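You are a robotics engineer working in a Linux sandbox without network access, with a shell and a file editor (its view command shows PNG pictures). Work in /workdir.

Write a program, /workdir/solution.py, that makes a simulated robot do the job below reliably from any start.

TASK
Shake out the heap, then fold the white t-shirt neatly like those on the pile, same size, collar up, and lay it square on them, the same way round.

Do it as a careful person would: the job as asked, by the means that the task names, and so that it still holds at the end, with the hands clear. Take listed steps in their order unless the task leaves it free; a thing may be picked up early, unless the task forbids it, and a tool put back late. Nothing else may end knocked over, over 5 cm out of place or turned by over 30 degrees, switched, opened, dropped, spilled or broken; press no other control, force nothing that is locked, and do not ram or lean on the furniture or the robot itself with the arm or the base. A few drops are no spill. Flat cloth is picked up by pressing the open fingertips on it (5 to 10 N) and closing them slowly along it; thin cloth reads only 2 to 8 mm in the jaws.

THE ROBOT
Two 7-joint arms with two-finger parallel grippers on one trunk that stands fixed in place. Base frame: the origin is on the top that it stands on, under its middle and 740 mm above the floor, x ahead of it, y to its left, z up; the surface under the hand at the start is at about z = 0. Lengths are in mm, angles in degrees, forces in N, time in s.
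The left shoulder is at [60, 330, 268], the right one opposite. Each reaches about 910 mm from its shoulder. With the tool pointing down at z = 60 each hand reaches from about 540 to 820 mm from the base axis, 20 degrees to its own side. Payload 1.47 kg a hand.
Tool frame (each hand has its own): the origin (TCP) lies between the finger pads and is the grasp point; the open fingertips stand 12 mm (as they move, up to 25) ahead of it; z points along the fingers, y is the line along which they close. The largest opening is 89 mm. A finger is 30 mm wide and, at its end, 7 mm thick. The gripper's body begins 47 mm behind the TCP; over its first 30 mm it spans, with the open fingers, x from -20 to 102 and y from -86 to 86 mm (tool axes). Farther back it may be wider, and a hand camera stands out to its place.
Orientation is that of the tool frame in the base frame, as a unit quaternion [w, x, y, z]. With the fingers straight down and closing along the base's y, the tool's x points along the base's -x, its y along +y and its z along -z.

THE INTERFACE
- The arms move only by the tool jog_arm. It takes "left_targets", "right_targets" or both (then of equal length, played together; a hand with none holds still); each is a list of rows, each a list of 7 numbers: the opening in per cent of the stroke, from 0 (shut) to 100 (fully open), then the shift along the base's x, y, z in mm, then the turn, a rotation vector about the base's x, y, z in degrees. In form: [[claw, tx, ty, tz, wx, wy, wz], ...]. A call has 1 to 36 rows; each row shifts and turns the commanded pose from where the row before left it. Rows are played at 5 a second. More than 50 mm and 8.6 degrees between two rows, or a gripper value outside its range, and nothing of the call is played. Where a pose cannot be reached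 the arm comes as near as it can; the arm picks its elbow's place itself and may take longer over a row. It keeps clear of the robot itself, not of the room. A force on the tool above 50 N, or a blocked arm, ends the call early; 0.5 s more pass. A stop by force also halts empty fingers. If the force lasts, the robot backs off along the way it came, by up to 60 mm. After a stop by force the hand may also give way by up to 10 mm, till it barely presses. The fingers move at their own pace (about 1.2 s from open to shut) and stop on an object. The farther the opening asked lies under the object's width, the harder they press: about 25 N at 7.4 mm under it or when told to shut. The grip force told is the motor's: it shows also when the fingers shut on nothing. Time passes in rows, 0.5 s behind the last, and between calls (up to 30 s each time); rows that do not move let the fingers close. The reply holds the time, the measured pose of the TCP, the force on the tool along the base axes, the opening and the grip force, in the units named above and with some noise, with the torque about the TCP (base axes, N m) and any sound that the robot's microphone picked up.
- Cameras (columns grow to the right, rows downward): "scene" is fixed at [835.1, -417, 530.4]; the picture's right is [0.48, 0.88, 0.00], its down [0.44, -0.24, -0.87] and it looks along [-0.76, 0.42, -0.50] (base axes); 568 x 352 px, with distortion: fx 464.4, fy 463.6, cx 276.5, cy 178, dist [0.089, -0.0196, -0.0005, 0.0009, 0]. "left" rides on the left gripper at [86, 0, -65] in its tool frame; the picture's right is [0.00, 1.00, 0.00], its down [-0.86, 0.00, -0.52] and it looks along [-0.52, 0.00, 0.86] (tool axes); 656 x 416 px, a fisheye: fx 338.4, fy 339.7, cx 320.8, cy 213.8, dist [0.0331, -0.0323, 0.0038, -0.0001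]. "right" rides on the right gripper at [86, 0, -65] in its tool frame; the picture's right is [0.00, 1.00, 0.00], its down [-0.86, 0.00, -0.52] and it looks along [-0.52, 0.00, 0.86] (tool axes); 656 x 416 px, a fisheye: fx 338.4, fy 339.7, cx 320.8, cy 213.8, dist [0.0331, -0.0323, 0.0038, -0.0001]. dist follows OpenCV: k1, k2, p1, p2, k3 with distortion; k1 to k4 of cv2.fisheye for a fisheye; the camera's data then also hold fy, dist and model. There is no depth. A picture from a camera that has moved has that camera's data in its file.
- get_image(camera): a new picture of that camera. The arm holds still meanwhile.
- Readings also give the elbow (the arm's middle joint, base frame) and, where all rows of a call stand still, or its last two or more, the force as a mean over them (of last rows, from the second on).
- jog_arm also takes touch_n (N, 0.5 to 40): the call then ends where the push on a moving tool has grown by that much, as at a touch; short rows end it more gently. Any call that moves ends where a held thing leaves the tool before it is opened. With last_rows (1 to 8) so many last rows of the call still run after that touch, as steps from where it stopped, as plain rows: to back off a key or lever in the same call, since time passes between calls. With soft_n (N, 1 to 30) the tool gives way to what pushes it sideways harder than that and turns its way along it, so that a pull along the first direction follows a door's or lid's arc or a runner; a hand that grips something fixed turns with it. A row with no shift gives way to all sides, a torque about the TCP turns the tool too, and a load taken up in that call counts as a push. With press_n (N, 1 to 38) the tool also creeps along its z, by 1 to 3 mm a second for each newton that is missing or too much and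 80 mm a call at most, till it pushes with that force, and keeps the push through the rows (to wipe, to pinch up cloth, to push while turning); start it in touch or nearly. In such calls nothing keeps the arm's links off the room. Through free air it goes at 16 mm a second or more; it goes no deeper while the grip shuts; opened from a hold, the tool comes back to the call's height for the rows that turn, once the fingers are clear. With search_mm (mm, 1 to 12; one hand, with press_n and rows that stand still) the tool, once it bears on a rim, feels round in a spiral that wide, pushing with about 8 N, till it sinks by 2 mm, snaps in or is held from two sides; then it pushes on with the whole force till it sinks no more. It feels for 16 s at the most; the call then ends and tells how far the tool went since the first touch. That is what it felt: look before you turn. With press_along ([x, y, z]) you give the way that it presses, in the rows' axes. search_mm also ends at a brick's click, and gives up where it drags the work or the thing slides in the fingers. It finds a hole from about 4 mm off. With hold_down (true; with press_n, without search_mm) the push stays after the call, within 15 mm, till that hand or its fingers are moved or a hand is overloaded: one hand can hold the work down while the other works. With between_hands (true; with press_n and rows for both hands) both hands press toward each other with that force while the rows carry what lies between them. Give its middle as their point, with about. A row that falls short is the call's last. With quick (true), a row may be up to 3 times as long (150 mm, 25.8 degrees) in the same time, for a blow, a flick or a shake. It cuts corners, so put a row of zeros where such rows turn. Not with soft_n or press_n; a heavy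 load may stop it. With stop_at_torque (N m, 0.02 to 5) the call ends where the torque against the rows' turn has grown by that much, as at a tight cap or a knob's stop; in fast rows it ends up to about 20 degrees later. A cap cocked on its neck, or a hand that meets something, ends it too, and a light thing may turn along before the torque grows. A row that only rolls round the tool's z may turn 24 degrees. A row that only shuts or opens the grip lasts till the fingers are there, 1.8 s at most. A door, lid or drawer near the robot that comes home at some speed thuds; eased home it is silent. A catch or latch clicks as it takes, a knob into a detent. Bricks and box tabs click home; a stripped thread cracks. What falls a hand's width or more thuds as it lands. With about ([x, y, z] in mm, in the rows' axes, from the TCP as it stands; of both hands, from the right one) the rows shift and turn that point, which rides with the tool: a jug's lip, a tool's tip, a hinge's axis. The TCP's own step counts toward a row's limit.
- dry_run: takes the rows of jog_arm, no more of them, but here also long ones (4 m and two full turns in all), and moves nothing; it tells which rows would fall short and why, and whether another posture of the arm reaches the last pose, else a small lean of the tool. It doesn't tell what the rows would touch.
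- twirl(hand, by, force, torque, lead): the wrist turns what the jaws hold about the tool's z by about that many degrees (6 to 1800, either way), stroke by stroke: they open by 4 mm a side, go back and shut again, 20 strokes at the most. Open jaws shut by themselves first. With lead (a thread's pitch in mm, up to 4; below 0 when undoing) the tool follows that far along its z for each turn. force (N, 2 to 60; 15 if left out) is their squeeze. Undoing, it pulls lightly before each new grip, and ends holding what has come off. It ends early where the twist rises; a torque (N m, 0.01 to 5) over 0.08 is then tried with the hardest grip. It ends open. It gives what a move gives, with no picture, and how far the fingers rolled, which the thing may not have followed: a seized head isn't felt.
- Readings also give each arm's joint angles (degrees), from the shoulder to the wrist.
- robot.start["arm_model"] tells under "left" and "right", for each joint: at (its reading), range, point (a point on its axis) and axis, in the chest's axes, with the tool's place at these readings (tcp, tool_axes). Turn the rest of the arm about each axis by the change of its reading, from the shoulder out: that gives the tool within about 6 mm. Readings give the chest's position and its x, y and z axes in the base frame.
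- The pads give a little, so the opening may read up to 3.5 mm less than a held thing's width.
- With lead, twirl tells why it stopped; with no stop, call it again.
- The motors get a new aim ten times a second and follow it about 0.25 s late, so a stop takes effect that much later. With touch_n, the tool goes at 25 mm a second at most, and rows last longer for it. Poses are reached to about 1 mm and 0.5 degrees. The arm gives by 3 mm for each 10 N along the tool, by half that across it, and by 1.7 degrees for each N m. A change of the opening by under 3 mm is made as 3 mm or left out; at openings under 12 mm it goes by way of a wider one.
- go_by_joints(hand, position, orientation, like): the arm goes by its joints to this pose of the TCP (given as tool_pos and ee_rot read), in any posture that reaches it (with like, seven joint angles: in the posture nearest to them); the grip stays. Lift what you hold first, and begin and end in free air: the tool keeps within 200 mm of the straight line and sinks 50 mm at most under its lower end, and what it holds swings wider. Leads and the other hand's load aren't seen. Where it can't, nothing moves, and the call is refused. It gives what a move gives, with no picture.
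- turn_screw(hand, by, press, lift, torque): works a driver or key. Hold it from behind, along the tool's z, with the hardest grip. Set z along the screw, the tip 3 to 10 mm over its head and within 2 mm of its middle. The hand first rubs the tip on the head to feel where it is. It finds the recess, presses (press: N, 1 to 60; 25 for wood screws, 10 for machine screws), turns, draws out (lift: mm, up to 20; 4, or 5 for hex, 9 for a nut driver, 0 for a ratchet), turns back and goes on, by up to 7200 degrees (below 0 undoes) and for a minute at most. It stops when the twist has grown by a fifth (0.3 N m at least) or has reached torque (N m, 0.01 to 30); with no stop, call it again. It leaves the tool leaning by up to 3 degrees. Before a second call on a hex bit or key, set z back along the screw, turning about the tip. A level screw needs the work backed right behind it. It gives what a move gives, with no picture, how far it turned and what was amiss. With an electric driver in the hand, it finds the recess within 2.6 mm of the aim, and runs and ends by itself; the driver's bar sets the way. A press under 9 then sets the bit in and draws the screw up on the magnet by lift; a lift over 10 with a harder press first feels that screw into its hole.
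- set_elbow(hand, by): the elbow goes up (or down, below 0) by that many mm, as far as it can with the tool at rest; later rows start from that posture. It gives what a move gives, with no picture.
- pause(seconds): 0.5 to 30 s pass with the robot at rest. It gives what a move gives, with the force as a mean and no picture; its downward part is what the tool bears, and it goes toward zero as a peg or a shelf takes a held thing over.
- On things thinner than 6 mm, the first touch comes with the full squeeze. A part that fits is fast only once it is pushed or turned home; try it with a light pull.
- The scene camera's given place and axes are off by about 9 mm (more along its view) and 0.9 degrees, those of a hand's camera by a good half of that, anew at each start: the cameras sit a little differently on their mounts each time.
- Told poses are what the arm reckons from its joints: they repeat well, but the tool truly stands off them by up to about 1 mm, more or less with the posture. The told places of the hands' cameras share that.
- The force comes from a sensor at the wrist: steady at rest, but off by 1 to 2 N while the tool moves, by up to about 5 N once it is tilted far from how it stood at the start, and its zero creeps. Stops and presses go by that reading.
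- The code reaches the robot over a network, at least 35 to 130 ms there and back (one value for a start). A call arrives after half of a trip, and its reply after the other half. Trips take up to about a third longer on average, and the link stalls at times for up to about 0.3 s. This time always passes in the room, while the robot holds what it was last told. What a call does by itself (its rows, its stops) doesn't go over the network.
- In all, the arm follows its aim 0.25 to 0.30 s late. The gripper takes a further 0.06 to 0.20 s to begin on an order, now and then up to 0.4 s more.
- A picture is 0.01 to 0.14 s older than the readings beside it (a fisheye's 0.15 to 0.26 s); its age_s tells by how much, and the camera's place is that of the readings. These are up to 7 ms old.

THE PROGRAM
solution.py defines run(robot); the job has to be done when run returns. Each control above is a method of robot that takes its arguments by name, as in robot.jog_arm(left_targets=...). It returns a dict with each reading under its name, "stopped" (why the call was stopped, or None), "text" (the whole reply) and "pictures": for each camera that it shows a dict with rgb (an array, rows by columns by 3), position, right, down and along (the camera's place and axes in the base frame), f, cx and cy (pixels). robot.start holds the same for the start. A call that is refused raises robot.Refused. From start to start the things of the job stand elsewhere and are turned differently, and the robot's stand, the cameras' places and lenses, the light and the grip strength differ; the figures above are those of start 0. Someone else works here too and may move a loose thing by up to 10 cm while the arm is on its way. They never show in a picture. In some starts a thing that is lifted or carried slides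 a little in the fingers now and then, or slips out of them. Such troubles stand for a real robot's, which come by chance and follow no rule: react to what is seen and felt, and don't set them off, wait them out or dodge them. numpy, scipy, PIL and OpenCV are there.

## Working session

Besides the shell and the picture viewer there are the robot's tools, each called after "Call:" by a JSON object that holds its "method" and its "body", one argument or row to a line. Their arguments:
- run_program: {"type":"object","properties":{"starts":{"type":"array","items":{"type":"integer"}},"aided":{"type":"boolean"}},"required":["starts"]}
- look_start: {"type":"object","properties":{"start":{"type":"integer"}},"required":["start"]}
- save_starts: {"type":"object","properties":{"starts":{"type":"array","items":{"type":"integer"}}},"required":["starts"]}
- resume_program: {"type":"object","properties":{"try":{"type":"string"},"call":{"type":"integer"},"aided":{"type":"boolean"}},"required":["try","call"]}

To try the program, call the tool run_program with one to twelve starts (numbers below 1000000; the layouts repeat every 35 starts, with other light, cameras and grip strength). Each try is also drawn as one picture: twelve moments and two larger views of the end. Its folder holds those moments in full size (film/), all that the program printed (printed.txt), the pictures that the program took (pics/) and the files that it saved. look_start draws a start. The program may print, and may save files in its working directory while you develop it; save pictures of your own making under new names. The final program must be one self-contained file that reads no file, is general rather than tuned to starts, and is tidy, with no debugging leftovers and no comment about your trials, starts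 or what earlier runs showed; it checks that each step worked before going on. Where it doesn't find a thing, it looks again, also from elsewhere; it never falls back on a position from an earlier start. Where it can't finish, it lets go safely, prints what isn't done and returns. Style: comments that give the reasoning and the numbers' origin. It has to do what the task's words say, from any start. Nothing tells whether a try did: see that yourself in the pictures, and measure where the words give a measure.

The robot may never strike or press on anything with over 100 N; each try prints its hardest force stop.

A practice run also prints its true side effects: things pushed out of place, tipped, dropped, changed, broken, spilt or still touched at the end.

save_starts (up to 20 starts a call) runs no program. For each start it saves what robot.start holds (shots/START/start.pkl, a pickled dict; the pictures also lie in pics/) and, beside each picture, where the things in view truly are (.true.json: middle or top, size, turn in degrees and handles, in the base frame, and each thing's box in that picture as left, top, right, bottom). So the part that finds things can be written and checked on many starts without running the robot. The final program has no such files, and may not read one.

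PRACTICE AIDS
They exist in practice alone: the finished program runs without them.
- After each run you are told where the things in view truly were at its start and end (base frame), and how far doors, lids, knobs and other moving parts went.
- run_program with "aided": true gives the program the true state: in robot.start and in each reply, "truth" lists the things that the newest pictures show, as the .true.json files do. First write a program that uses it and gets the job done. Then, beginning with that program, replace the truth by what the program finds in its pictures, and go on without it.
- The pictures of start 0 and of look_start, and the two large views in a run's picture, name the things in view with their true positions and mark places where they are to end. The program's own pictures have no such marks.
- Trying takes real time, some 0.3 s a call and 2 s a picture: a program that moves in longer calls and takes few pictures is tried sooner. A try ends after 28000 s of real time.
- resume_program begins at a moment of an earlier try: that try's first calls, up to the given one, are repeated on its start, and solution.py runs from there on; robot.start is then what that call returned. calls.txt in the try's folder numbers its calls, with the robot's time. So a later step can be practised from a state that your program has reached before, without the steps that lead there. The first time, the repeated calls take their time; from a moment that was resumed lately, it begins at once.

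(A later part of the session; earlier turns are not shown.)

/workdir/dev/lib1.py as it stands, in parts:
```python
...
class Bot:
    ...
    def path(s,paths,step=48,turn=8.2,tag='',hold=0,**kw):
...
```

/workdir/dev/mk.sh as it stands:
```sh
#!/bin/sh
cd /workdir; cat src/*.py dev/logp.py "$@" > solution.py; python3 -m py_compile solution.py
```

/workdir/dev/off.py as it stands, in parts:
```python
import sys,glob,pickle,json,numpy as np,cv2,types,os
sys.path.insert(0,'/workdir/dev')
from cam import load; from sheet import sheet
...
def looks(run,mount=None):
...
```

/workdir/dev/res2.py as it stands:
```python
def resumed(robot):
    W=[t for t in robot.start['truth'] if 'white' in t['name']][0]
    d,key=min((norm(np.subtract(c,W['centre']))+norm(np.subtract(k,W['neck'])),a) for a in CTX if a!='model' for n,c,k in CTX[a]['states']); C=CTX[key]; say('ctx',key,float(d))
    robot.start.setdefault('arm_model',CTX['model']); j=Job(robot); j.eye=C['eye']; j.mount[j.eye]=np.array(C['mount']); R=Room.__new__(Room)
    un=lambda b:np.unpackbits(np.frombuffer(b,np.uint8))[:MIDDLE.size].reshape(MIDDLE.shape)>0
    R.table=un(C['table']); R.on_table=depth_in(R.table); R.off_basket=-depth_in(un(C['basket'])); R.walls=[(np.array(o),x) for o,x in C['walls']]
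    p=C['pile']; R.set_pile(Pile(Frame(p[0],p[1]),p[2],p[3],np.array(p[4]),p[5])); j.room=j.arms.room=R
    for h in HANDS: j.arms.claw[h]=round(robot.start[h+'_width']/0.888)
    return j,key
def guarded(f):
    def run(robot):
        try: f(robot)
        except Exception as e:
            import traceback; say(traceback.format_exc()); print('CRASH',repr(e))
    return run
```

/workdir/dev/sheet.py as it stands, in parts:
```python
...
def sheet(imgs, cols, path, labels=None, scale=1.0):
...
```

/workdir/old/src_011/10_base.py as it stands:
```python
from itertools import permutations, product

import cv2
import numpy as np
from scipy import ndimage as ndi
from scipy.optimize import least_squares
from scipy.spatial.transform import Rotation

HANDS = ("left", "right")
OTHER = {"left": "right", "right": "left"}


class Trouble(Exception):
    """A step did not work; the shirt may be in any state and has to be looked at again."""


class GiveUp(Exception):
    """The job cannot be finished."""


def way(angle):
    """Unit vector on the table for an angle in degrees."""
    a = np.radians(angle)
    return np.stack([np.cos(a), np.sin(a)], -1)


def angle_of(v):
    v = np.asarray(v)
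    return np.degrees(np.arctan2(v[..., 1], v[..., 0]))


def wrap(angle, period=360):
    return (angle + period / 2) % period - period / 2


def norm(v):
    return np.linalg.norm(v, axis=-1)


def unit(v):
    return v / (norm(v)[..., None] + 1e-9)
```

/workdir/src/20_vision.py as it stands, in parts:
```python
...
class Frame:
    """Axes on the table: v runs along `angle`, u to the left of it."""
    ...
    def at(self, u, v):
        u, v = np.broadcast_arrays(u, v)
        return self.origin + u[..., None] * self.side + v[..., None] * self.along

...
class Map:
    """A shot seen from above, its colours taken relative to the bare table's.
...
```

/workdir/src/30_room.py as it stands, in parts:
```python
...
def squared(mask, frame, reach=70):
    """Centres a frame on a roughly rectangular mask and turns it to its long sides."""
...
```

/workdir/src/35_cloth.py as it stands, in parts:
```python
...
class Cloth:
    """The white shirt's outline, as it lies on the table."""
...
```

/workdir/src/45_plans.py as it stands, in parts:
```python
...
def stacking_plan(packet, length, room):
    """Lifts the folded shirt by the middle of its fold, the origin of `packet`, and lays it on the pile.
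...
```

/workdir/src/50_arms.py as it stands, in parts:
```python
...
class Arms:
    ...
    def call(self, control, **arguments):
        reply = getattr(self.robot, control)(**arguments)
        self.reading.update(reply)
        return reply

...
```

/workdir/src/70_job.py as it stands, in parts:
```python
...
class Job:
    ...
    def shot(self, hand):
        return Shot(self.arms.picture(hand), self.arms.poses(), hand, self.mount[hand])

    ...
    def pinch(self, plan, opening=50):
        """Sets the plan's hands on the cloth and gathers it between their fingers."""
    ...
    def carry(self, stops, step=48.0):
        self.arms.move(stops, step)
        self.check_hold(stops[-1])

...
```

Call:
{"method": "resume_program", "body": {
  "try": "017_start11",
  "call": 142,
  "aided": true
}}

```text
start 11: the program ran to its end; ended at 292 s after 0 calls; force stops 0; side effects: none; picture: runs/019_start11/film.png
truly, at the start (base frame, mm): white t-shirt middle [386.0, -70.0, 36.0], its own corners (two of the hem, then the upper outer ends) [[399.0, -139.0, 2.0], [369.0, -94.0, 2.0], [384.0, 38.0, 1.0], [463.0, -97.0, 11.0]], the middle of its top edge [393.0, -32.0, 40.0], 16% lying open; folded grey t-shirt middle [406.0, -427.0, 31.0], turned 95.0 degrees; folded black t-shirt middle [404.0, -422.0, 10.0], turned 92.0 degrees
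truly, at the end (base frame, mm): white t-shirt middle [354.0, -114.0, 13.0], its own corners (two of the hem, then the upper outer ends) [[279.0, -198.0, 6.0], [372.0, -238.0, 27.0], [445.0, -155.0, 20.0], [356.0, -145.0, 8.0]], the middle of its top edge [311.0, -228.0, 2.0], 29% lying open
wall 04:04:58 ['stopped', 'text', 'time', 'left_tool_pos', 'left_ee_rot', 'left_contact_force', 'left_torque', 'left_width', 'left_grip_force', 'left_joint angles', 'left_elbow', 'right_tool_pos', 'right_ee_rot', 'right_contact_force', 'right_torque', 'right_width', 'right_grip_force', 'right_joint angles', 'right_elbow', 'chest position', 'chest axes', 'taken', 'truth', 'pictures', 'arm_model']
017:11
```

```bash
cd /workdir && export OMP_NUM_THREADS=1 OPENBLAS_NUM_THREADS=1; cat > dev/e18.py <<'E'
@guarded
def run(robot):
    j,key=resumed(robot); A=j.arms
    cloth=Cloth(Map(j.shot(j.eye),16,j.room.table),j.room); packet,width,length=squared(cloth.mask,Frame(cloth.middle,255)); fold=Frame(packet.at(0,-length/2),packet.angle)
    plan=stacking_plan(fold,length,j.room); plan.over['left']=np.array([400,260,260,262,-6,-48.])
    j.pinch(plan,70); j.shot('left')
    s=[p['right'] for p in plan.stops]
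    for p in (s[0],(s[0]+s[1])/2,0.25*s[0]+0.75*s[1],s[1]):
        j.carry([{'right':p}],35); j.shot('left')
    A.call('pause',seconds=3); j.shot('left')
    j.carry([{'right':s[1]+[0,0,0,90,0,0]}],35); j.shot('left')
    j.carry([{'right':s[1]+[0,0,0,180,0,0]}],35); j.shot('left')
E
dev/mk.sh dev/ctxdata.py dev/res2.py dev/e18.py; cat > dev/pics.py <<'E'
import sys; sys.path.insert(0,'/workdir/dev')
from off import *
run=sorted(glob.glob('/workdir/runs/*'))[-1] if len(sys.argv)<2 or sys.argv[1]=='-' else glob.glob(f'/workdir/runs/{sys.argv[1]}*')[0]
L=looks(run); cam=sys.argv[2] if len(sys.argv)>2 else None; ims=[]
for l in L:
    if cam in (None,'-',l['cam']):
        im=cv2.imread(l['file'])[::-1,::-1]; h,w=im.shape[:2]; im=im[:,w//2-200:w//2+200].astype(float); im=np.clip(im*min(1.8,235/np.percentile(im,99)),0,255).astype(np.uint8).copy(); cv2.putText(im,str(l['n']),(2,14),0,.5,(0,255,255),1); ims.append(cv2.resize(im,None,fx=.8,fy=.8,interpolation=cv2.INTER_AREA))
sheet(ims,min(len(ims),5 if len(ims)>8 else 4),'/workdir/out/a.png')
E
```

```text
(no output)
```

Call:
{"method": "resume_program", "body": {
  "try": "017_start11",
  "call": 142,
  "aided": true
}}

```text
start 11: the program ran to its end; ended at 320 s after 22 calls; force stops 0; side effects: shirt is still touched; picture: runs/020_start11/film.png
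truly, at the start (base frame, mm): white t-shirt middle [386.0, -70.0, 36.0], its own corners (two of the hem, then the upper outer ends) [[399.0, -139.0, 2.0], [369.0, -94.0, 2.0], [384.0, 38.0, 1.0], [463.0, -97.0, 11.0]], the middle of its top edge [393.0, -32.0, 40.0], 16% lying open; folded grey t-shirt middle [406.0, -427.0, 31.0], turned 95.0 degrees; folded black t-shirt middle [404.0, -422.0, 10.0], turned 92.0 degrees
truly, at the end (base frame, mm): white t-shirt middle [345.0, -140.0, 228.0], its own corners (two of the hem, then the upper outer ends) [[418.0, -138.0, 120.0], [277.0, -87.0, 110.0], [259.0, -156.0, 109.0], [345.0, -97.0, 207.0]], the middle of its top edge [355.0, -87.0, 134.0], 13% lying open; folded grey t-shirt middle [406.0, -427.0, 31.0], turned 95.0 degrees
```

```bash
cd /workdir; python3 dev/pics.py - left; grep pic runs/020_start11/log.txt | cut -c1-130
```

```text
1 t=292 pic right own [279,-198,6] [372,-238,27] [445,-155,20] [356,-145,8] neck [311,-228,2] top 42.0
8 t=304 pic left own [286,-176,7] [377,-218,25] [450,-130,21] [365,-122,8] neck [318,-208,2] top 42.0
10 t=306 pic left own [286,-176,5] [380,-219,26] [448,-131,24] [367,-126,13] neck [317,-208,2] top 130.0
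12 t=307 pic left own [292,-91,10] [436,-128,4] [450,-83,1] [359,-140,97] neck [343,-153,19] top 250.0
14 t=308 pic left own [286,-116,66] [436,-174,60] [440,-116,54] [351,-160,155] neck [335,-175,79] top 309.0
16 t=310 pic left own [283,-129,124] [434,-182,116] [436,-129,113] [348,-175,211] neck [333,-186,135] top 367.0
18 t=313 pic left own [282,-130,124] [433,-180,116] [438,-119,113] [348,-175,210] neck [334,-186,134] top 367.0
20 t=316 pic left own [346,-207,122] [394,-63,111] [327,-49,110] [386,-136,208] neck [395,-148,134] top 367.0
22 t=320 pic left own [418,-137,120] [276,-88,110] [259,-157,109] [345,-97,207] neck [354,-87,134] top 367.0
```

View /workdir/out/a.png

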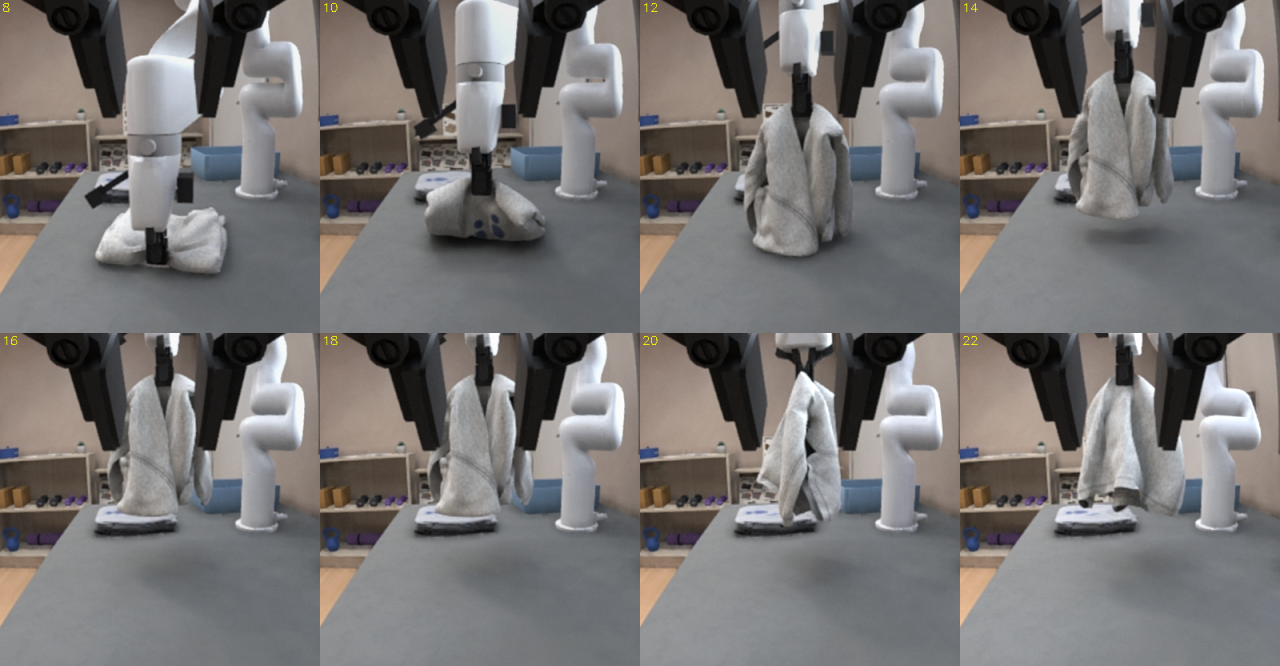

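```bash
cd /workdir && wc -l src/*.py dev/*.py && ls runs | tail -30
```

```text
    49 src/10_base.py
   147 src/20_vision.py
   189 src/30_room.py
   139 src/35_cloth.py
   215 src/40_model.py
   343 src/45_plans.py
   129 src/50_arms.py
   318 src/70_job.py
    33 dev/cam.py
    11 dev/ctx.py
     3 dev/ctxdata.py
    43 dev/design.py
    17 dev/e1.py
     8 dev/e10.py
     5 dev/e11.py
    88 dev/e12.py
    16 dev/e13.py
    20 dev/e14.py
    20 dev/e15.py
     4 dev/e16.py
    14 dev/e17.py
    12 dev/e18.py
    24 dev/e2.py
    27 dev/e3.py
    34 dev/e4.py
     6 dev/e5.py
    43 dev/e6.py
    41 dev/fake.py
    14 dev/feas.py
    23 dev/feas2.py
    17 dev/fin.py
     4 dev/ids.py
    24 dev/kin.py
    67 dev/lib0.py
    88 dev/lib1.py
    32 dev/logp.py
    43 dev/off.py
    12 dev/ov.py
     8 dev/pics.py
    13 dev/res.py
    15 dev/res2.py
     4 dev/rooms.py
    19 dev/row.py
    11 dev/sheet.py
    15 dev/t1.py
    18 dev/t2.py
    45 dev/t3.py
    13 dev/t4.py
    40 dev/t5.py
    15 dev/t6.py
    16 dev/t7.py
    15 dev/tk.py
    68 dev/vis1.py
  2637 total
013_start33
014_start10
015_start0
015_start1
015_start10
015_start2
015_start22
015_start27
015_start28
015_start30
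015_start33
015_start4
015_start5
015_start6
016_start1
017_start0
017_start1
017_start10
017_start11
017_start2
017_start22
017_start30
017_start33
017_start4
017_start5
017_start6
017_start7
018_start11
019_start11
020_start11
```

```bash
cd /workdir && cat src/70_job.py
```

```text
# ---------------------------------------------------------------- the job
FOLD_OPENING = 50
HEM_OPENING = 50
FLAP_INSET = 6
SHRINK = (11, 14)


class Job:
    def __init__(self, robot):
        self.arms = Arms(robot)
        self.room = self.eye = self.view_poses = self.places = None
        self.mount = {hand: np.zeros(6) for hand in HANDS}

    # ------------------------------------------------------------ looking
    def shot(self, hand):
        return Shot(self.arms.picture(hand), self.arms.poses(), hand, self.mount[hand])

    def survey(self):
        self.arms.take_view_posture()
        shots = [self.shot(hand) for hand in HANDS]
        self.room = self.arms.room = Room(shots)
        piles = [find_pile(Map(shot, PILE_TOP, self.room.table), self.room.table) for shot in shots]
        found = [pile for pile in piles if pile]
        if not found:
            raise GiveUp("the pile is not to be seen")
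        self.room.set_pile(found[0])
        # The hand nearer to the pile will carry the shirt there, and its camera does the looking.
        self.eye = found[0].hand
        first = shots[HANDS.index(self.eye)]
        self.calibrate(first, (piles[HANDS.index(self.eye)] or found[0]).ink)
        back, shot = self.view([330, 0], 500, -8), self.view([300, 0])
        self.room = self.arms.room = Room([shot, back, first.remounted(self.mount[self.eye])])
        self.room.set_pile(find_pile(Map(shot, PILE_TOP, self.room.table), self.room.table) or found[0])

    def hold_eye(self, pose):
        """Takes the eye's hand to a pose and the other arm as far from it as it goes; tells if it can."""
        pose = eased(self.eye, pose, self.room)
        options = [{self.eye: pose, OTHER[self.eye]: rest} for rest in rests(OTHER[self.eye], self.room)]
        gaps = [clearance({hand: np.array([poses[hand]] * 2) for hand in HANDS}, self.room).min() for poses in options]
        for poses, gap in zip(options, gaps):
            if gap > max(SAFE_GAP, min(max(gaps), AMPLE_GAP) - 5):
                self.arms.travel(poses)
                if self.arms.claw[self.eye] < 100:      # wide open, the fingers hide least
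                    self.arms.set_claws([self.eye], 100)
                return True
        return False

    def view(self, point, height=630, lean=25):
        """A shot from over this point; leaning by 31 degrees, the camera would look straight down."""
        if not self.hold_eye([*point, height, 180, lean, 0]):
            raise Trouble("the arms cannot get into place for a look")
        return self.shot(self.eye)

    def calibrate(self, first, ink):
        hand, side = self.eye, -np.sign(SHOULDER[self.eye][1])
        out = heading(hand, ink)
        sightings = [(first, print_dots(first, ink))]
        # Views near and far, with the hand turned both ways and the print in different parts
        # of the picture: (turn, height, shift toward the middle, shift outward, lean).
        for turn, height, inward, outward, lean in ((90, 400, 240, 0, 25), (90, 150, 120, 0, 0),
                                                    (-45, 150, 0, 0, 0), (-90, 380, 0, 80, 0)):
            point = ink + inward * way(out + 90 * side) + outward * way(out)
            if self.hold_eye([*point, height, heading(hand, point) + 180 + side * turn, *(lean * way(out))]):
                shot = self.shot(hand)
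                sightings.append((shot, print_dots(shot, ink)))
        count = max(len(dots) for _, dots in sightings)
        sightings = [(shot, dots) for shot, dots in sightings if len(dots) == count]
        mount = camera_mount(sightings)
        say('calib', len(sightings), count, np.round(FITS[-1].x[:7], 1).tolist(), float(np.abs(FITS[-1].fun).max()))
        if mount is not None:
            self.mount[hand] = mount

    def note_pile(self, shot):
        """Updates the pile's place, if the shot shows it bare; tells whether it does."""
        known, pile = self.room.pile, find_pile(Map(shot, PILE_TOP, self.room.table), self.room.table)
        if not pile or abs(pile.light - known.light) > 0.12 or abs(pile.width * pile.length / (known.width * known.length) - 1) > 0.08:
            return False
        if norm(pile.frame.origin - known.frame.origin) > 15:
            self.places = None
        self.room.set_pile(pile)
        return True

    def look(self, height=6):
        """The shirt as it lies now; if it is not all in view, from other places too."""
        cloth = None
        points = [[300, 0], [330, -200], [330, 200]]
        for point in points:
            shot = self.view(point)
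            self.note_pile(shot)
            with suppress(Trouble):
                cloth = Cloth(Map(shot, height, self.room.table), self.room)
                if cloth.whole or point is not points[0]:
                    return cloth
                points[1] = np.clip(cloth.middle - [40, 0], [240, -230], [400, 230])
        if cloth:
            return cloth
        raise GiveUp("the white shirt is not to be seen")

    def look_at_pile(self):
        return self.view(self.room.pile.frame.origin - [30, 0], 480)

    # ------------------------------------------------------------ handling
    def pinch(self, plan, opening=50):
        """Sets the plan's hands on the cloth and gathers it between their fingers."""
        hands = list(plan.start)
        say('  pinch', float(plan.worth), *[(h[0], np.round(p).astype(int).tolist()) for h, p in plan.start.items()])
        self.arms.travel(plan.over)
        self.arms.set_claws(hands, opening)
        self.arms.move([plan.start])
        press = dict(press_n=7, press_along=[0, 0, -1])
        self.arms.jog({hand: [STILL] * 7 for hand in hands}, **press)
        self.arms.set_claws(hands, 0, **press)
        if not all(map(self.arms.holds, hands)):
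            raise Missed("a pinch took no cloth")
        return hands

    def check_hold(self, hands):
        if not all(map(self.arms.holds, hands)):
            raise Trouble("the shirt slipped out of a hand")

    def carry(self, stops, step=48.0):
        self.arms.move(stops, step)
        self.check_hold(stops[-1])

    def let_go(self, hands, away):
        """Opens a little and leaves upward and in the direction `away`, off the cloth's edge."""
        self.arms.set_claws(hands, 35)
        poses = self.arms.poses()
        self.arms.move([{hand: eased(hand, poses[hand] + [*(k * way(away)), rise, 0, 0, 0], self.room) for hand in hands}
                        for k, rise in ((12, 10), (20, 95))])

    def set_down(self):
        """After a mishap: whatever is still held goes down on the table, and the hands open."""
        holding = [hand for hand in HANDS if self.arms.holds(hand) and self.arms.pose(hand)[2] > HOVER + 20][:1]
        self.arms.set_claws([hand for hand in HANDS if hand not in holding], 50)
        for hand in holding:
            point = GRID.reshape(-1, 2)[self.room.workable.argmax()]
            pose = eased(hand, [*point, HOVER, heading(hand, point) + 180, 0, 0], self.room)
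            with suppress(Trouble):
                self.arms.travel({hand: pose, OTHER[hand]: rests(OTHER[hand], self.room)[0]})
            self.arms.set_claws([hand], 50)

    def shake(self, hands, direction):
        """Quick strokes to and fro, which make folds and sleeves fall out."""
        poses = self.arms.poses()
        stroke = max((np.array([*(length * way(direction)), 0, 0, 0, 0]) for length in (70, -70)),
                     key=lambda shift: min(SAFE_GAP, clearance(
                         tracks_through(poses, [{hand: poses[hand] + shift for hand in hands}]), self.room).min()))
        self.arms.jog({hand: [stroke, STILL, -stroke, STILL] * 2 for hand in hands}, quick=True)
        self.check_hold(hands)

    def stretch(self, hands, longest):
        """Parts the hands until the cloth between them is taut (it gives about 0.1 N a mm)."""
        line = self.arms.pose(hands[0])[:2] - self.arms.pose(hands[1])[:2]
        span, line = norm(line), unit(line)
        while span < longest - 6:
            pull = (self.arms.force(hands[1]) - self.arms.force(hands[0]))[:2] @ line / 2
            if pull > 1.8:
                return span - 6
            step = min(16 if pull < 0.8 else 8, (longest - span) / 2)
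            poses = self.arms.poses()
            self.carry([{hand: eased(hand, poses[hand] + [*(side * step * line), 0, 0, 0, 0], self.room)
                         for hand, side in zip(hands, (1, -1))}])
            span += 2 * step
        return span

    def lay(self, plan, frame, opening=50):
        """Lifts the shirt, stretches it if two hands hold it, shakes it and lays it down."""
        say('lay to', frame.origin, frame.angle)
        hands = self.pinch(plan, opening)
        self.carry(plan.stops[:LIFTED])
        down = plan.stops[LIFTED:]
        if len(hands) == 2:
            line = down[-1]["left"][:2] - down[-1]["right"][:2]
            inward = np.array([*((norm(line) - self.stretch(hands, norm(line))) / 2 * unit(line)), 0, 0, 0, 0])
            say('  span', float(norm(line) - 2 * norm(inward)))
            down = [{"left": stop["left"] - inward, "right": stop["right"] + inward} for stop in down]
        self.shake(hands, frame.angle)
        self.carry(down)
        self.let_go(hands, frame.angle)
        return frame

    def turn_over(self, plan):
        if not plan:
            raise Trouble("the arms cannot make a fold where the shirt lies")
        hands = self.pinch(plan, FOLD_OPENING)
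        self.carry(plan.stops, 35)
        self.let_go(hands, angle_of(plan.stops[-1]["left"][:2] - plan.start["left"][:2]))

    # ------------------------------------------------------------ shaking out
    def draw_out(self, cloth, tips):
        """Lifts the shirt by one tip, shakes it and draws it out; what hung lowest then trails."""
        hang = 550      # from a hem corner to the far sleeve
        frames = layings([(0, 0), (0, 60 - hang), (0, 10 - hang)], list(product((-90, 90), (-120, -250, -400))),
                         [(-60, -hang - 50), (60, -hang - 50)], self.room)
        for tip in tips:
            spot = cloth.spot(tip)
            hands = [hand for hand in HANDS if plan_for({hand: (spot, [])}, self.room)]
            found = best_laying(frames[:80], lambda frame: best_of(
                dragging_plan(hand, spot, hang, frame, self.room) for hand in hands))
            if found:
                return self.lay(*found)
        raise GiveUp("no part of the shirt can be reached")

    def spread(self, cloth, tips):
        """Lays the shirt from two of its tips, stretched; gives the frame, or None if it cannot."""
        hang = 370      # under the line between two corners
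        spots = [cloth.spot(tip) for tip in tips]
        pairs = hand_orders(spots, self.room)
        for span in (540, 480):     # the diagonal; failing room for that, from sleeve to sleeve
            frames = layings([(span / 2 - 15, 0), (15 - span / 2, 0), (150, 20 - hang), (-150, 20 - hang)],
                             list(product((-160, 0, 160), (-100, -250, -hang))), curtain(hang), self.room)
            found = best_laying(frames, lambda frame: best_of(
                laying_plan(pair, span, hang, frame, self.room) for pair in pairs), 12)
            if found:
                return self.lay(*found)
        return None

    def lay_by_hem(self, cloth, shirt, face_up):
        """Lays the shirt out by its hem, face down if its face is known. Gives the frame, or
        None if it cannot, and whether the face is up afterwards."""
        self.places = self.places or folding_places(self.room)
        task = (cloth.hem_spots(shirt), shirt.angle, face_up, self.places, self.room)
        found = hem_laying(*task)
        say('hem', shirt.origin, shirt.angle, 'face_up', face_up, 'ink', len(cloth.ink), 'direct', bool(found), len(self.places))
        found = found or hem_shifting(*task)
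        if not found:
            return None, None
        plan, frame, turns = found
        say('  turns', turns)
        self.lay(plan, frame, HEM_OPENING)
        return frame, None if face_up is None else face_up != turns

    def shake_out(self):
        """Gets the shirt to lie flat and face down where it can be folded.

        What hangs lowest from one tip is a corner, and what hangs lowest from that is the
        corner opposite. Held by those two, a third corner hangs lowest; with the farther of
        the two it makes the pair of sleeves or of hem corners. Laid from the sleeves, the hem
        shows, and laid from the hem, the shirt lies flat."""
        laid, face_up, done = None, None, []
        for _ in range(16):
            cloth = self.look()
            shirt, likeness = find_hem(cloth)
            say('state', float(likeness), done)
            before, laid = laid, None
            if likeness > 0.86:
                if cloth.lies_flat(shirt):
                    face_up = len(cloth.ink) > 40
                    if not face_up and ease_of_folding(shirt, self.room) > -np.inf:
                        return cloth, shirt
                if done[-4:] != ["hem"] * 4:
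                    (laid, face_up), step = self.lay_by_hem(cloth, shirt, face_up), "hem"
            if before and not laid:
                face_up = None
                tips = [cloth.farthest(before.angle + 180)]
                ends = [cloth.farthest(before.angle + turn) for turn in ((0,) if done[-1] == "draw" else (70, -70))]
                tips.append(max(ends, key=lambda end: norm(end - tips[0])))
                say('  tips', float(norm(tips[0] - tips[1])))
                if (done[-1] != "draw" or norm(tips[0] - tips[1]) > 480 or done[-3:] == ["draw"] * 3) \
                        and "draw" in done[-6:] and done[-3:] != ["spread"] * 3:
                    laid, step = self.spread(cloth, tips), "spread"
            if not laid:
                face_up = None
                laid, step = self.draw_out(cloth, (tips[:1] if before else []) + cloth.tips()), "draw"
            done.append(step)
        raise Trouble("the shirt does not come to lie flat")

    # ------------------------------------------------------------ folding
    def fold_side(self, cloth, shirt, side, wanted):
        """Folds in a side with its sleeve, leaving this width (a function of v)."""
        shirt, width = cloth.body(shirt)
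        u, v = shirt.of(cloth.edge)
        sleeve = np.clip(v[np.argmax(np.where(v > 260, side * u + 0.1 * v, -np.inf))] - 12, 335, 385)
        corner = cloth.ends(shirt, [side * (width(0) / 2 - 25)])[0][0] + 20
        stations = [sleeve, corner]
        places = list(zip(cloth.side(shirt, side, stations) - [FLAP_INSET + 4, FLAP_INSET], stations))
        # Closing the fingers draws the whole shirt toward them, which narrows it by so much.
        folds = [wanted(v) + drawn - width(v) / 2 for v, drawn in zip(stations, SHRINK)]
        say('flap', side, np.array(places), np.array(folds))
        self.turn_over(flap_plan(shirt, side, places, folds, self.room))

    def fold(self, cloth, shirt):
        """Both sides in, then the hem up to the collar. Gives the frame of the last fold's line."""
        pile = self.room.pile
        wanted = np.poly1d(np.polyfit([0, SHIRT_LENGTH], [pile.width + 2, pile.width + 18], 1))
        self.fold_side(cloth, shirt, 1, (wanted + 2 * HALF_BODY) / 2)
        cloth = self.look(8)
        shirt, width = cloth.body(shirt)
        say('one flap', width([20, 240]), 'wanted', ((wanted + 2 * HALF_BODY) / 2)([20, 240]))
        self.fold_side(cloth, shirt, -1, wanted)
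        cloth = self.look(10)
        shirt, width = cloth.body(shirt)
        u, v = shirt.of(cloth.edge)
        stations = np.array([20, 120, 240, 320, 380, 430])
        say('strip', np.diff(extent(cloth.mask, shirt, stations), axis=0), 'wanted', wanted(stations), 'out', float((np.abs(u) - width(v) / 2).max()), 'len', float(v.max()))
        length = np.nanmedian(cloth.ends(shirt, np.arange(-70, 71, 5))[1])
        across = np.array([-1, 1]) * (width(0) / 2 - 20)
        self.turn_over(halving_plan(shirt, list(zip(across, cloth.ends(shirt, across)[0] + FLAP_INSET)), length - 16, self.room))
        return Frame(shirt.at(0, 0.75 * length), shirt.angle)

    def stack(self, packet):
        self.note_pile(self.look_at_pile())
        cloth = self.look(16)
        packet, width, length = squared(cloth.mask, packet)
        u, v = packet.of(cloth.edge)
        say('packet', packet.origin, packet.angle, width, length, 'out', np.array([-u.min(), u.max(), -v.min(), v.max()]) - np.array([width, width, length, length]) / 2)
        fold = Frame(packet.at(0, -length / 2), packet.angle)
        plan = stacking_plan(fold, length, self.room)
        if not plan:
            raise Trouble("the arm cannot take the shirt to the pile")
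        hands = self.pinch(plan, 70)
        self.carry(plan.stops[:-5], 35)
        self.carry(plan.stops[-5:], 30)
        self.let_go(hands, self.room.pile.frame.angle + 180)
        self.look_at_pile()
```

```bash
cd /workdir && cat src/10_base.py src/40_model.py
```

```text
from collections import namedtuple
from contextlib import suppress
from functools import cache
from heapq import heappop, heappush
from itertools import accumulate, islice, product, takewhile

import cv2
import numpy as np
from scipy import ndimage as ndi
from scipy.optimize import least_squares
from scipy.spatial.transform import Rotation

HANDS = ("left", "right")
OTHER = {"left": "right", "right": "left"}


class Trouble(Exception):
    """A step did not work; the shirt may be in any state and has to be looked at again."""


class Missed(Trouble):
    """A pinch took nothing, so the shirt still lies as it did."""


class GiveUp(Exception):
    """The job cannot be finished."""


def way(angle):
    """Unit vector on the table for an angle in degrees."""
    a = np.radians(angle)
    return np.stack([np.cos(a), np.sin(a)], -1)


def angle_of(v):
    v = np.asarray(v)
    return np.degrees(np.arctan2(v[..., 1], v[..., 0]))


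def wrap(angle, period=360):
    return (angle + period / 2) % period - period / 2


def norm(v):
    return np.linalg.norm(v, axis=-1)


def unit(v):
    return v / (norm(v)[..., None] + 1e-9)


# ---------------------------------------------------------------- the arms, as a model
# A pose is [x, y, z, yaw, lean_x, lean_y]. At yaw 0 the jaws close along y and the camera
# sits on the -x side; the lean tips the fingers toward +x and +y by so many degrees.

SHOULDER = {"left": np.array([60.0, 330.0, 268.0]), "right": np.array([60.0, -330.0, 268.0])}
# Link lengths from robot.start["arm_model"]: shoulder to elbow, elbow to wrist, and from
# the wrist along and across the tool to the TCP. The wrist's roll axis stands 12.7 degrees
# off the line from the elbow.
UPPER_ARM, FOREARM, TOOL_ALONG, TOOL_ACROSS, FOREARM_KINK = 297.7, 351.2, 247.0, 76.0, 12.7
WRIST_RANGE = (150.0, 635.0)    # from the shoulder; the joints end at about 130 and 649
ROLL_RANGE = 160.0              # the last joint ends at 175
MAST_RADIUS = 40.0              # the post between the arms
# Balls that cover an arm. Those of the two long links are given along the link and toward
# the outside of the elbow's bend, those of the hand in the tool's axes; the last is the radius.
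UPPER_BALLS = np.array([[100, 18, 62], [205, 37, 52], [UPPER_ARM, 0, 62]])
FOREARM_BALLS = np.array([[70, 55, 50], [165, 42, 48], [260, 20, 48], [FOREARM, 0, 54]])
HAND_BALLS = np.array([[0, 0, -247, 50], [0, 0, -190, 46], [0, 0, -140, 46],    # flange, force sensor
                       [0, 36, -85, 42], [0, -36, -85, 42], [90, 0, -78, 36],   # body, camera
                       [0, 18, -5, 24], [0, -18, -5, 24]], float)               # half-open fingers
BALL_RADII = np.concatenate([balls[:, -1] for balls in (UPPER_BALLS, FOREARM_BALLS, HAND_BALLS)])
ARM_BALLS = len(UPPER_BALLS) + len(FOREARM_BALLS)


def rotation(pose):
    pose = np.asarray(pose, float)
    zero = np.zeros_like(pose[..., 0])
    lean = Rotation.from_rotvec(np.stack([pose[..., 5], -pose[..., 4], zero], -1), degrees=True)
    yaw = Rotation.from_rotvec(np.stack([zero, zero, pose[..., 3]], -1), degrees=True)
    return lean * yaw * Rotation.from_quat([0, 1, 0, 0])


def heading(hand, point):
    return angle_of(np.asarray(point)[..., :2] - SHOULDER[hand][:2])


def pose_of(hand, place, turned):
    """The inverse of `rotation`, for a TCP at this place."""
    tool = turned.apply([0, 0, 1])
    lean = unit(tool[:2]) * np.degrees(np.arccos(np.clip(-tool[2], -1, 1)))
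    yaw = -angle_of((rotation([0, 0, 0, 0, *lean]).inv() * turned).apply([1, 0, 0]))
    middle = heading(hand, place - TOOL_ALONG * tool) + 180
    return np.array([*place, middle + wrap(yaw - middle), *lean])


def turn_between(first, second, axis):
    return np.degrees(np.arctan2(np.sum(np.cross(first, second) * axis, 1), np.sum(first * second, 1)))


def elbow_up(hand, poses):
    """Elbow and wrist for each pose when the elbow is at its highest, and the reach to spare."""
    camera_side, _, tool = rotation(poses).as_matrix().transpose(2, 0, 1)
    flange = poses[:, :3] - TOOL_ALONG * tool - SHOULDER[hand]
    out = unit(flange * [1, 1, 0])
    side = np.cross(out, [0, 0, 1])
    across = unit(np.cross(side, tool))
    for _ in range(2):          # the wrist's offset turns with the forearm, so go round twice
        wrist = flange - TOOL_ACROSS * across
        span, along = norm(wrist), unit(wrist)
        foot = np.clip((span ** 2 + UPPER_ARM ** 2 - FOREARM ** 2) / (2 * span), -UPPER_ARM, UPPER_ARM)
        rise = np.sqrt(UPPER_ARM ** 2 - foot ** 2)
        elbow = foot[:, None] * along + rise[:, None] * unit(np.cross(side, along))
        forearm = unit(wrist - elbow)
        roll_axis = forearm - np.tan(np.radians(FOREARM_KINK)) * np.cross(side, forearm)
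        across = unit(unit(roll_axis - np.sum(roll_axis * tool, 1)[:, None] * tool) + 0.5 * across)
    roll = poses[:, 3] - 180 - angle_of(out)
    roll += wrap(turn_between(camera_side, across, tool) - roll)
    # The joints spin where the wrist is straight, or right over the shoulder.
    spare = np.minimum.reduce([span - WRIST_RANGE[0], WRIST_RANGE[1] - span, 3 * (ROLL_RANGE - np.abs(roll)),
                               3 * (turn_between(tool, roll_axis, side) - 12), np.sum(wrist * out, 1) - 80])
    return elbow + SHOULDER[hand], wrist + SHOULDER[hand], spare


def arm_balls(hand, poses, elbow, wrist):
    upper, fore = unit(elbow - SHOULDER[hand]), unit(wrist - elbow)
    hinge = unit(np.cross(upper, fore))
    return np.concatenate([
        SHOULDER[hand] + UPPER_BALLS[:, :2] @ np.stack([upper, np.cross(upper, hinge)], 1),
        elbow[:, None] + FOREARM_BALLS[:, :2] @ np.stack([fore, np.cross(fore, hinge)], 1),
        poses[:, None, :3] + HAND_BALLS[:, :3] @ rotation(poses).inv().as_matrix()], 1)


def room_for(hand, poses, room, posture=None):
    """For each pose, the least gap (mm) of one arm to its own limits, the robot's fixed parts
    and the room; and its balls. The posture is (elbows, wrists, reach to spare)."""
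    shape, poses = poses.shape[:-1], poses.reshape(-1, 6)
    elbow, wrist, spare = posture or elbow_up(hand, poses)
    balls = arm_balls(hand, poses, elbow, wrist)
    flat, height = balls[..., :2], balls[..., 2]
    gaps = [norm(flat) - MAST_RADIUS, room.gap(flat, height), room.over_pile(flat, height)]
    for side in HANDS:
        over = np.maximum(height - SHOULDER[side][2], 0)
        column = np.hypot(norm(flat - SHOULDER[side][:2]), over) - 60
        if side == hand:
            column[:, :ARM_BALLS] = np.inf          # the arm itself grows out of this one
        gaps.append(column)
    gap = (np.minimum.reduce(gaps) - BALL_RADII).min(1)
    over_table = (height - BALL_RADII)[:, :-2].min(1)
    gap = np.minimum.reduce([gap, spare + 10, over_table])
    return gap.reshape(shape), balls.reshape(*shape, len(BALL_RADII), 3)


def between(left, right):
    """The gap between two arms, given as their balls."""
    squares = ((left ** 2).sum(-1)[..., None] + (right ** 2).sum(-1)[..., None, :]
               - 2 * left @ np.swapaxes(right, -1, -2))
    return (np.sqrt(np.maximum(squares, 0)) - BALL_RADII[:, None] - BALL_RADII).min((-2, -1))


def clearance(tracks, room, postures=None):
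    """The least gap at each row of the hands' tracks; a track of one pose is a hand at rest."""
    gaps, balls = zip(*(room_for(hand, tracks[hand], room, postures and postures[hand]) for hand in HANDS))
    return np.minimum.reduce([between(*balls)] + [gap for gap in gaps if len(gap) > 1])


def eased(hand, poses, room, square=0):
    """The poses, leaning as little as gives the arm room. They lean toward or away from the
    shoulder, or, to keep a pinched edge level, toward one of the fingers (`square` 1 or -1)."""
    eased_poses = np.array(poses, float)
    poses = eased_poses.reshape(-1, 6)
    tight = room_for(hand, poses, room)[0] < 20
    if tight.any():
        extra = square * np.arange(0, 61, 6.0) if square else np.arange(-54, 67, 6.0)
        tried = np.repeat(poses[tight, None], len(extra), 1)
        tried[..., 4:] += extra[:, None] * way(tried[..., 3] + 90 if square else heading(hand, tried))
        worth = np.minimum(room_for(hand, tried, room)[0], 20) - 0.3 * np.abs(extra)
        poses[tight] = tried[np.arange(len(tried)), worth.argmax(1)]
    return eased_poses


def swing(hand, begin, end, shares, least=0.0):
    """Points on the way from one to another, on an arc of at least this radius about a shoulder."""
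    out = np.array([begin, end])[:, :2] - SHOULDER[hand][:2]
    radius, angle = (np.interp(shares, [0, 1], ends) for ends in (norm(out), angle_of(out)))
    return SHOULDER[hand][:2] + np.maximum(radius, least)[:, None] * way(angle)


def yaws_for(hand, point, closing):
    """The hand's yaws that close the jaws along this direction."""
    middle = heading(hand, point) + 180
    off = wrap(closing - 90 - middle, 180)
    return [middle + k for k in (off, off - np.copysign(180, off)) if abs(k) < ROLL_RANGE]


def tracks_through(start, stops, step=48.0):
    """Rows for both hands from their start poses through the stops ({hand: pose} each)."""
    now = {hand: np.array(start[hand], float) for hand in HANDS}
    tracks = {hand: [now[hand]] for hand in HANDS}
    moved = {hand for stop in stops for hand in stop}
    for stop in stops:
        change = {hand: np.asarray(stop.get(hand, now[hand]), float) - now[hand] for hand in moved}
        # a row may shift by 50 mm and turn by 8.6 degrees
        count = max(max(norm(d[:3]) / step, norm(d[3:]) / 7.5) for d in change.values())
        count = max(1, int(np.ceil(count)))
        for hand, d in change.items():
            tracks[hand] += [now[hand] + d * k / count for k in range(1, count + 1)]
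            now[hand] = now[hand] + d
    return {hand: np.array(track) for hand, track in tracks.items()}


class Chain:
    """An arm's seven joints. It follows rows with the least motion of the joints, whereby its
    elbow strays from the highest place, which the plans assume."""

    def __init__(self, hand, model):
        self.hand, chest = hand, SHOULDER[hand] * [0, 0, 1]
        self.at, self.limits = np.array(model["at"], float), np.array(model["range"], float)
        self.points, self.axes = model["point"] + chest, unit(np.array(model["axis"], float))
        self.tcp, self.tool = model["tcp"] + chest, np.transpose(model["tool_axes"])

    def placed(self, angles):
        """The joints' points and axes, the TCP and the tool's axes at these joint angles."""
        turn, shift, points, axes = np.eye(3), np.zeros(3), [], []
        for point, axis, angle in zip(self.points, self.axes, np.radians(angles - self.at)):
            points.append(turn @ point + shift)
            axes.append(turn @ axis)
            turn = turn @ cv2.Rodrigues(axis * angle)[0]
            shift = points[-1] - turn @ point
        return np.array(points), np.array(axes), turn @ self.tcp + shift, turn @ self.tool

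    def toward(self, angles, pose, rounds=3, used=np.ones((7, 1))):
        """The nearest joint angles that reach a pose (Gauss-Newton; a radian counts as 200 mm)."""
        goal = rotation(pose).as_matrix()
        for _ in range(rounds):
            points, axes, tcp, tool = self.placed(angles)
            error = np.append(pose[:3] - tcp, 200 * cv2.Rodrigues(goal @ tool.T)[0])
            effect = used * np.hstack([np.cross(axes, tcp - points), 200 * axes])
            change = np.degrees(effect @ np.linalg.solve(effect.T @ effect + 100 * np.eye(6), error))
            angles = angles + change * 20 / max(20, np.abs(change).max())
        return angles

    def posture(self, series):
        """The elbows, wrists and room to the joints' ends for a series of joint angles.

        A third joint at 35 degrees counts as no room left, since from there on it strays fast."""
        points = np.array([self.placed(angles)[0] for angles in series])
        to_end = np.minimum(series - self.limits[:, 0], self.limits[:, 1] - series).min(1)
        return points[:, 3], points[:, 5], np.minimum(3 * (to_end - 4), np.maximum(35 - np.abs(series[:, 2]), -10))

    def follow(self, angles, track):
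        """The postures along a track of rows."""
        return self.posture(np.array(list(accumulate(track, self.toward, initial=angles))[1:]))

    def sweep(self, begin, end):
        """The poses and postures on the way from one set of joint angles to another."""
        series = np.linspace(begin, end, 3 + int(np.abs((end - begin)[:6]).max() / 7 + abs(end[6] - begin[6]) / 30))
        poses = [pose_of(self.hand, tcp, Rotation.from_matrix(tool)) for *_, tcp, tool in map(self.placed, series)]
        return np.array(poses), self.posture(series)

    def angles_for(self, pose, third=0.0):
        """The joint angles for a pose, given the third; with none, the elbow is at its highest."""
        out, mirror = heading(self.hand, pose), np.sign(SHOULDER[self.hand][1])
        guess = np.array([-mirror * out, -20, third, 110, 0, 70, mirror * (pose[3] - 180 - out)])
        return self.toward(guess, pose, 15, 1 - np.eye(7)[:, [2]])
```

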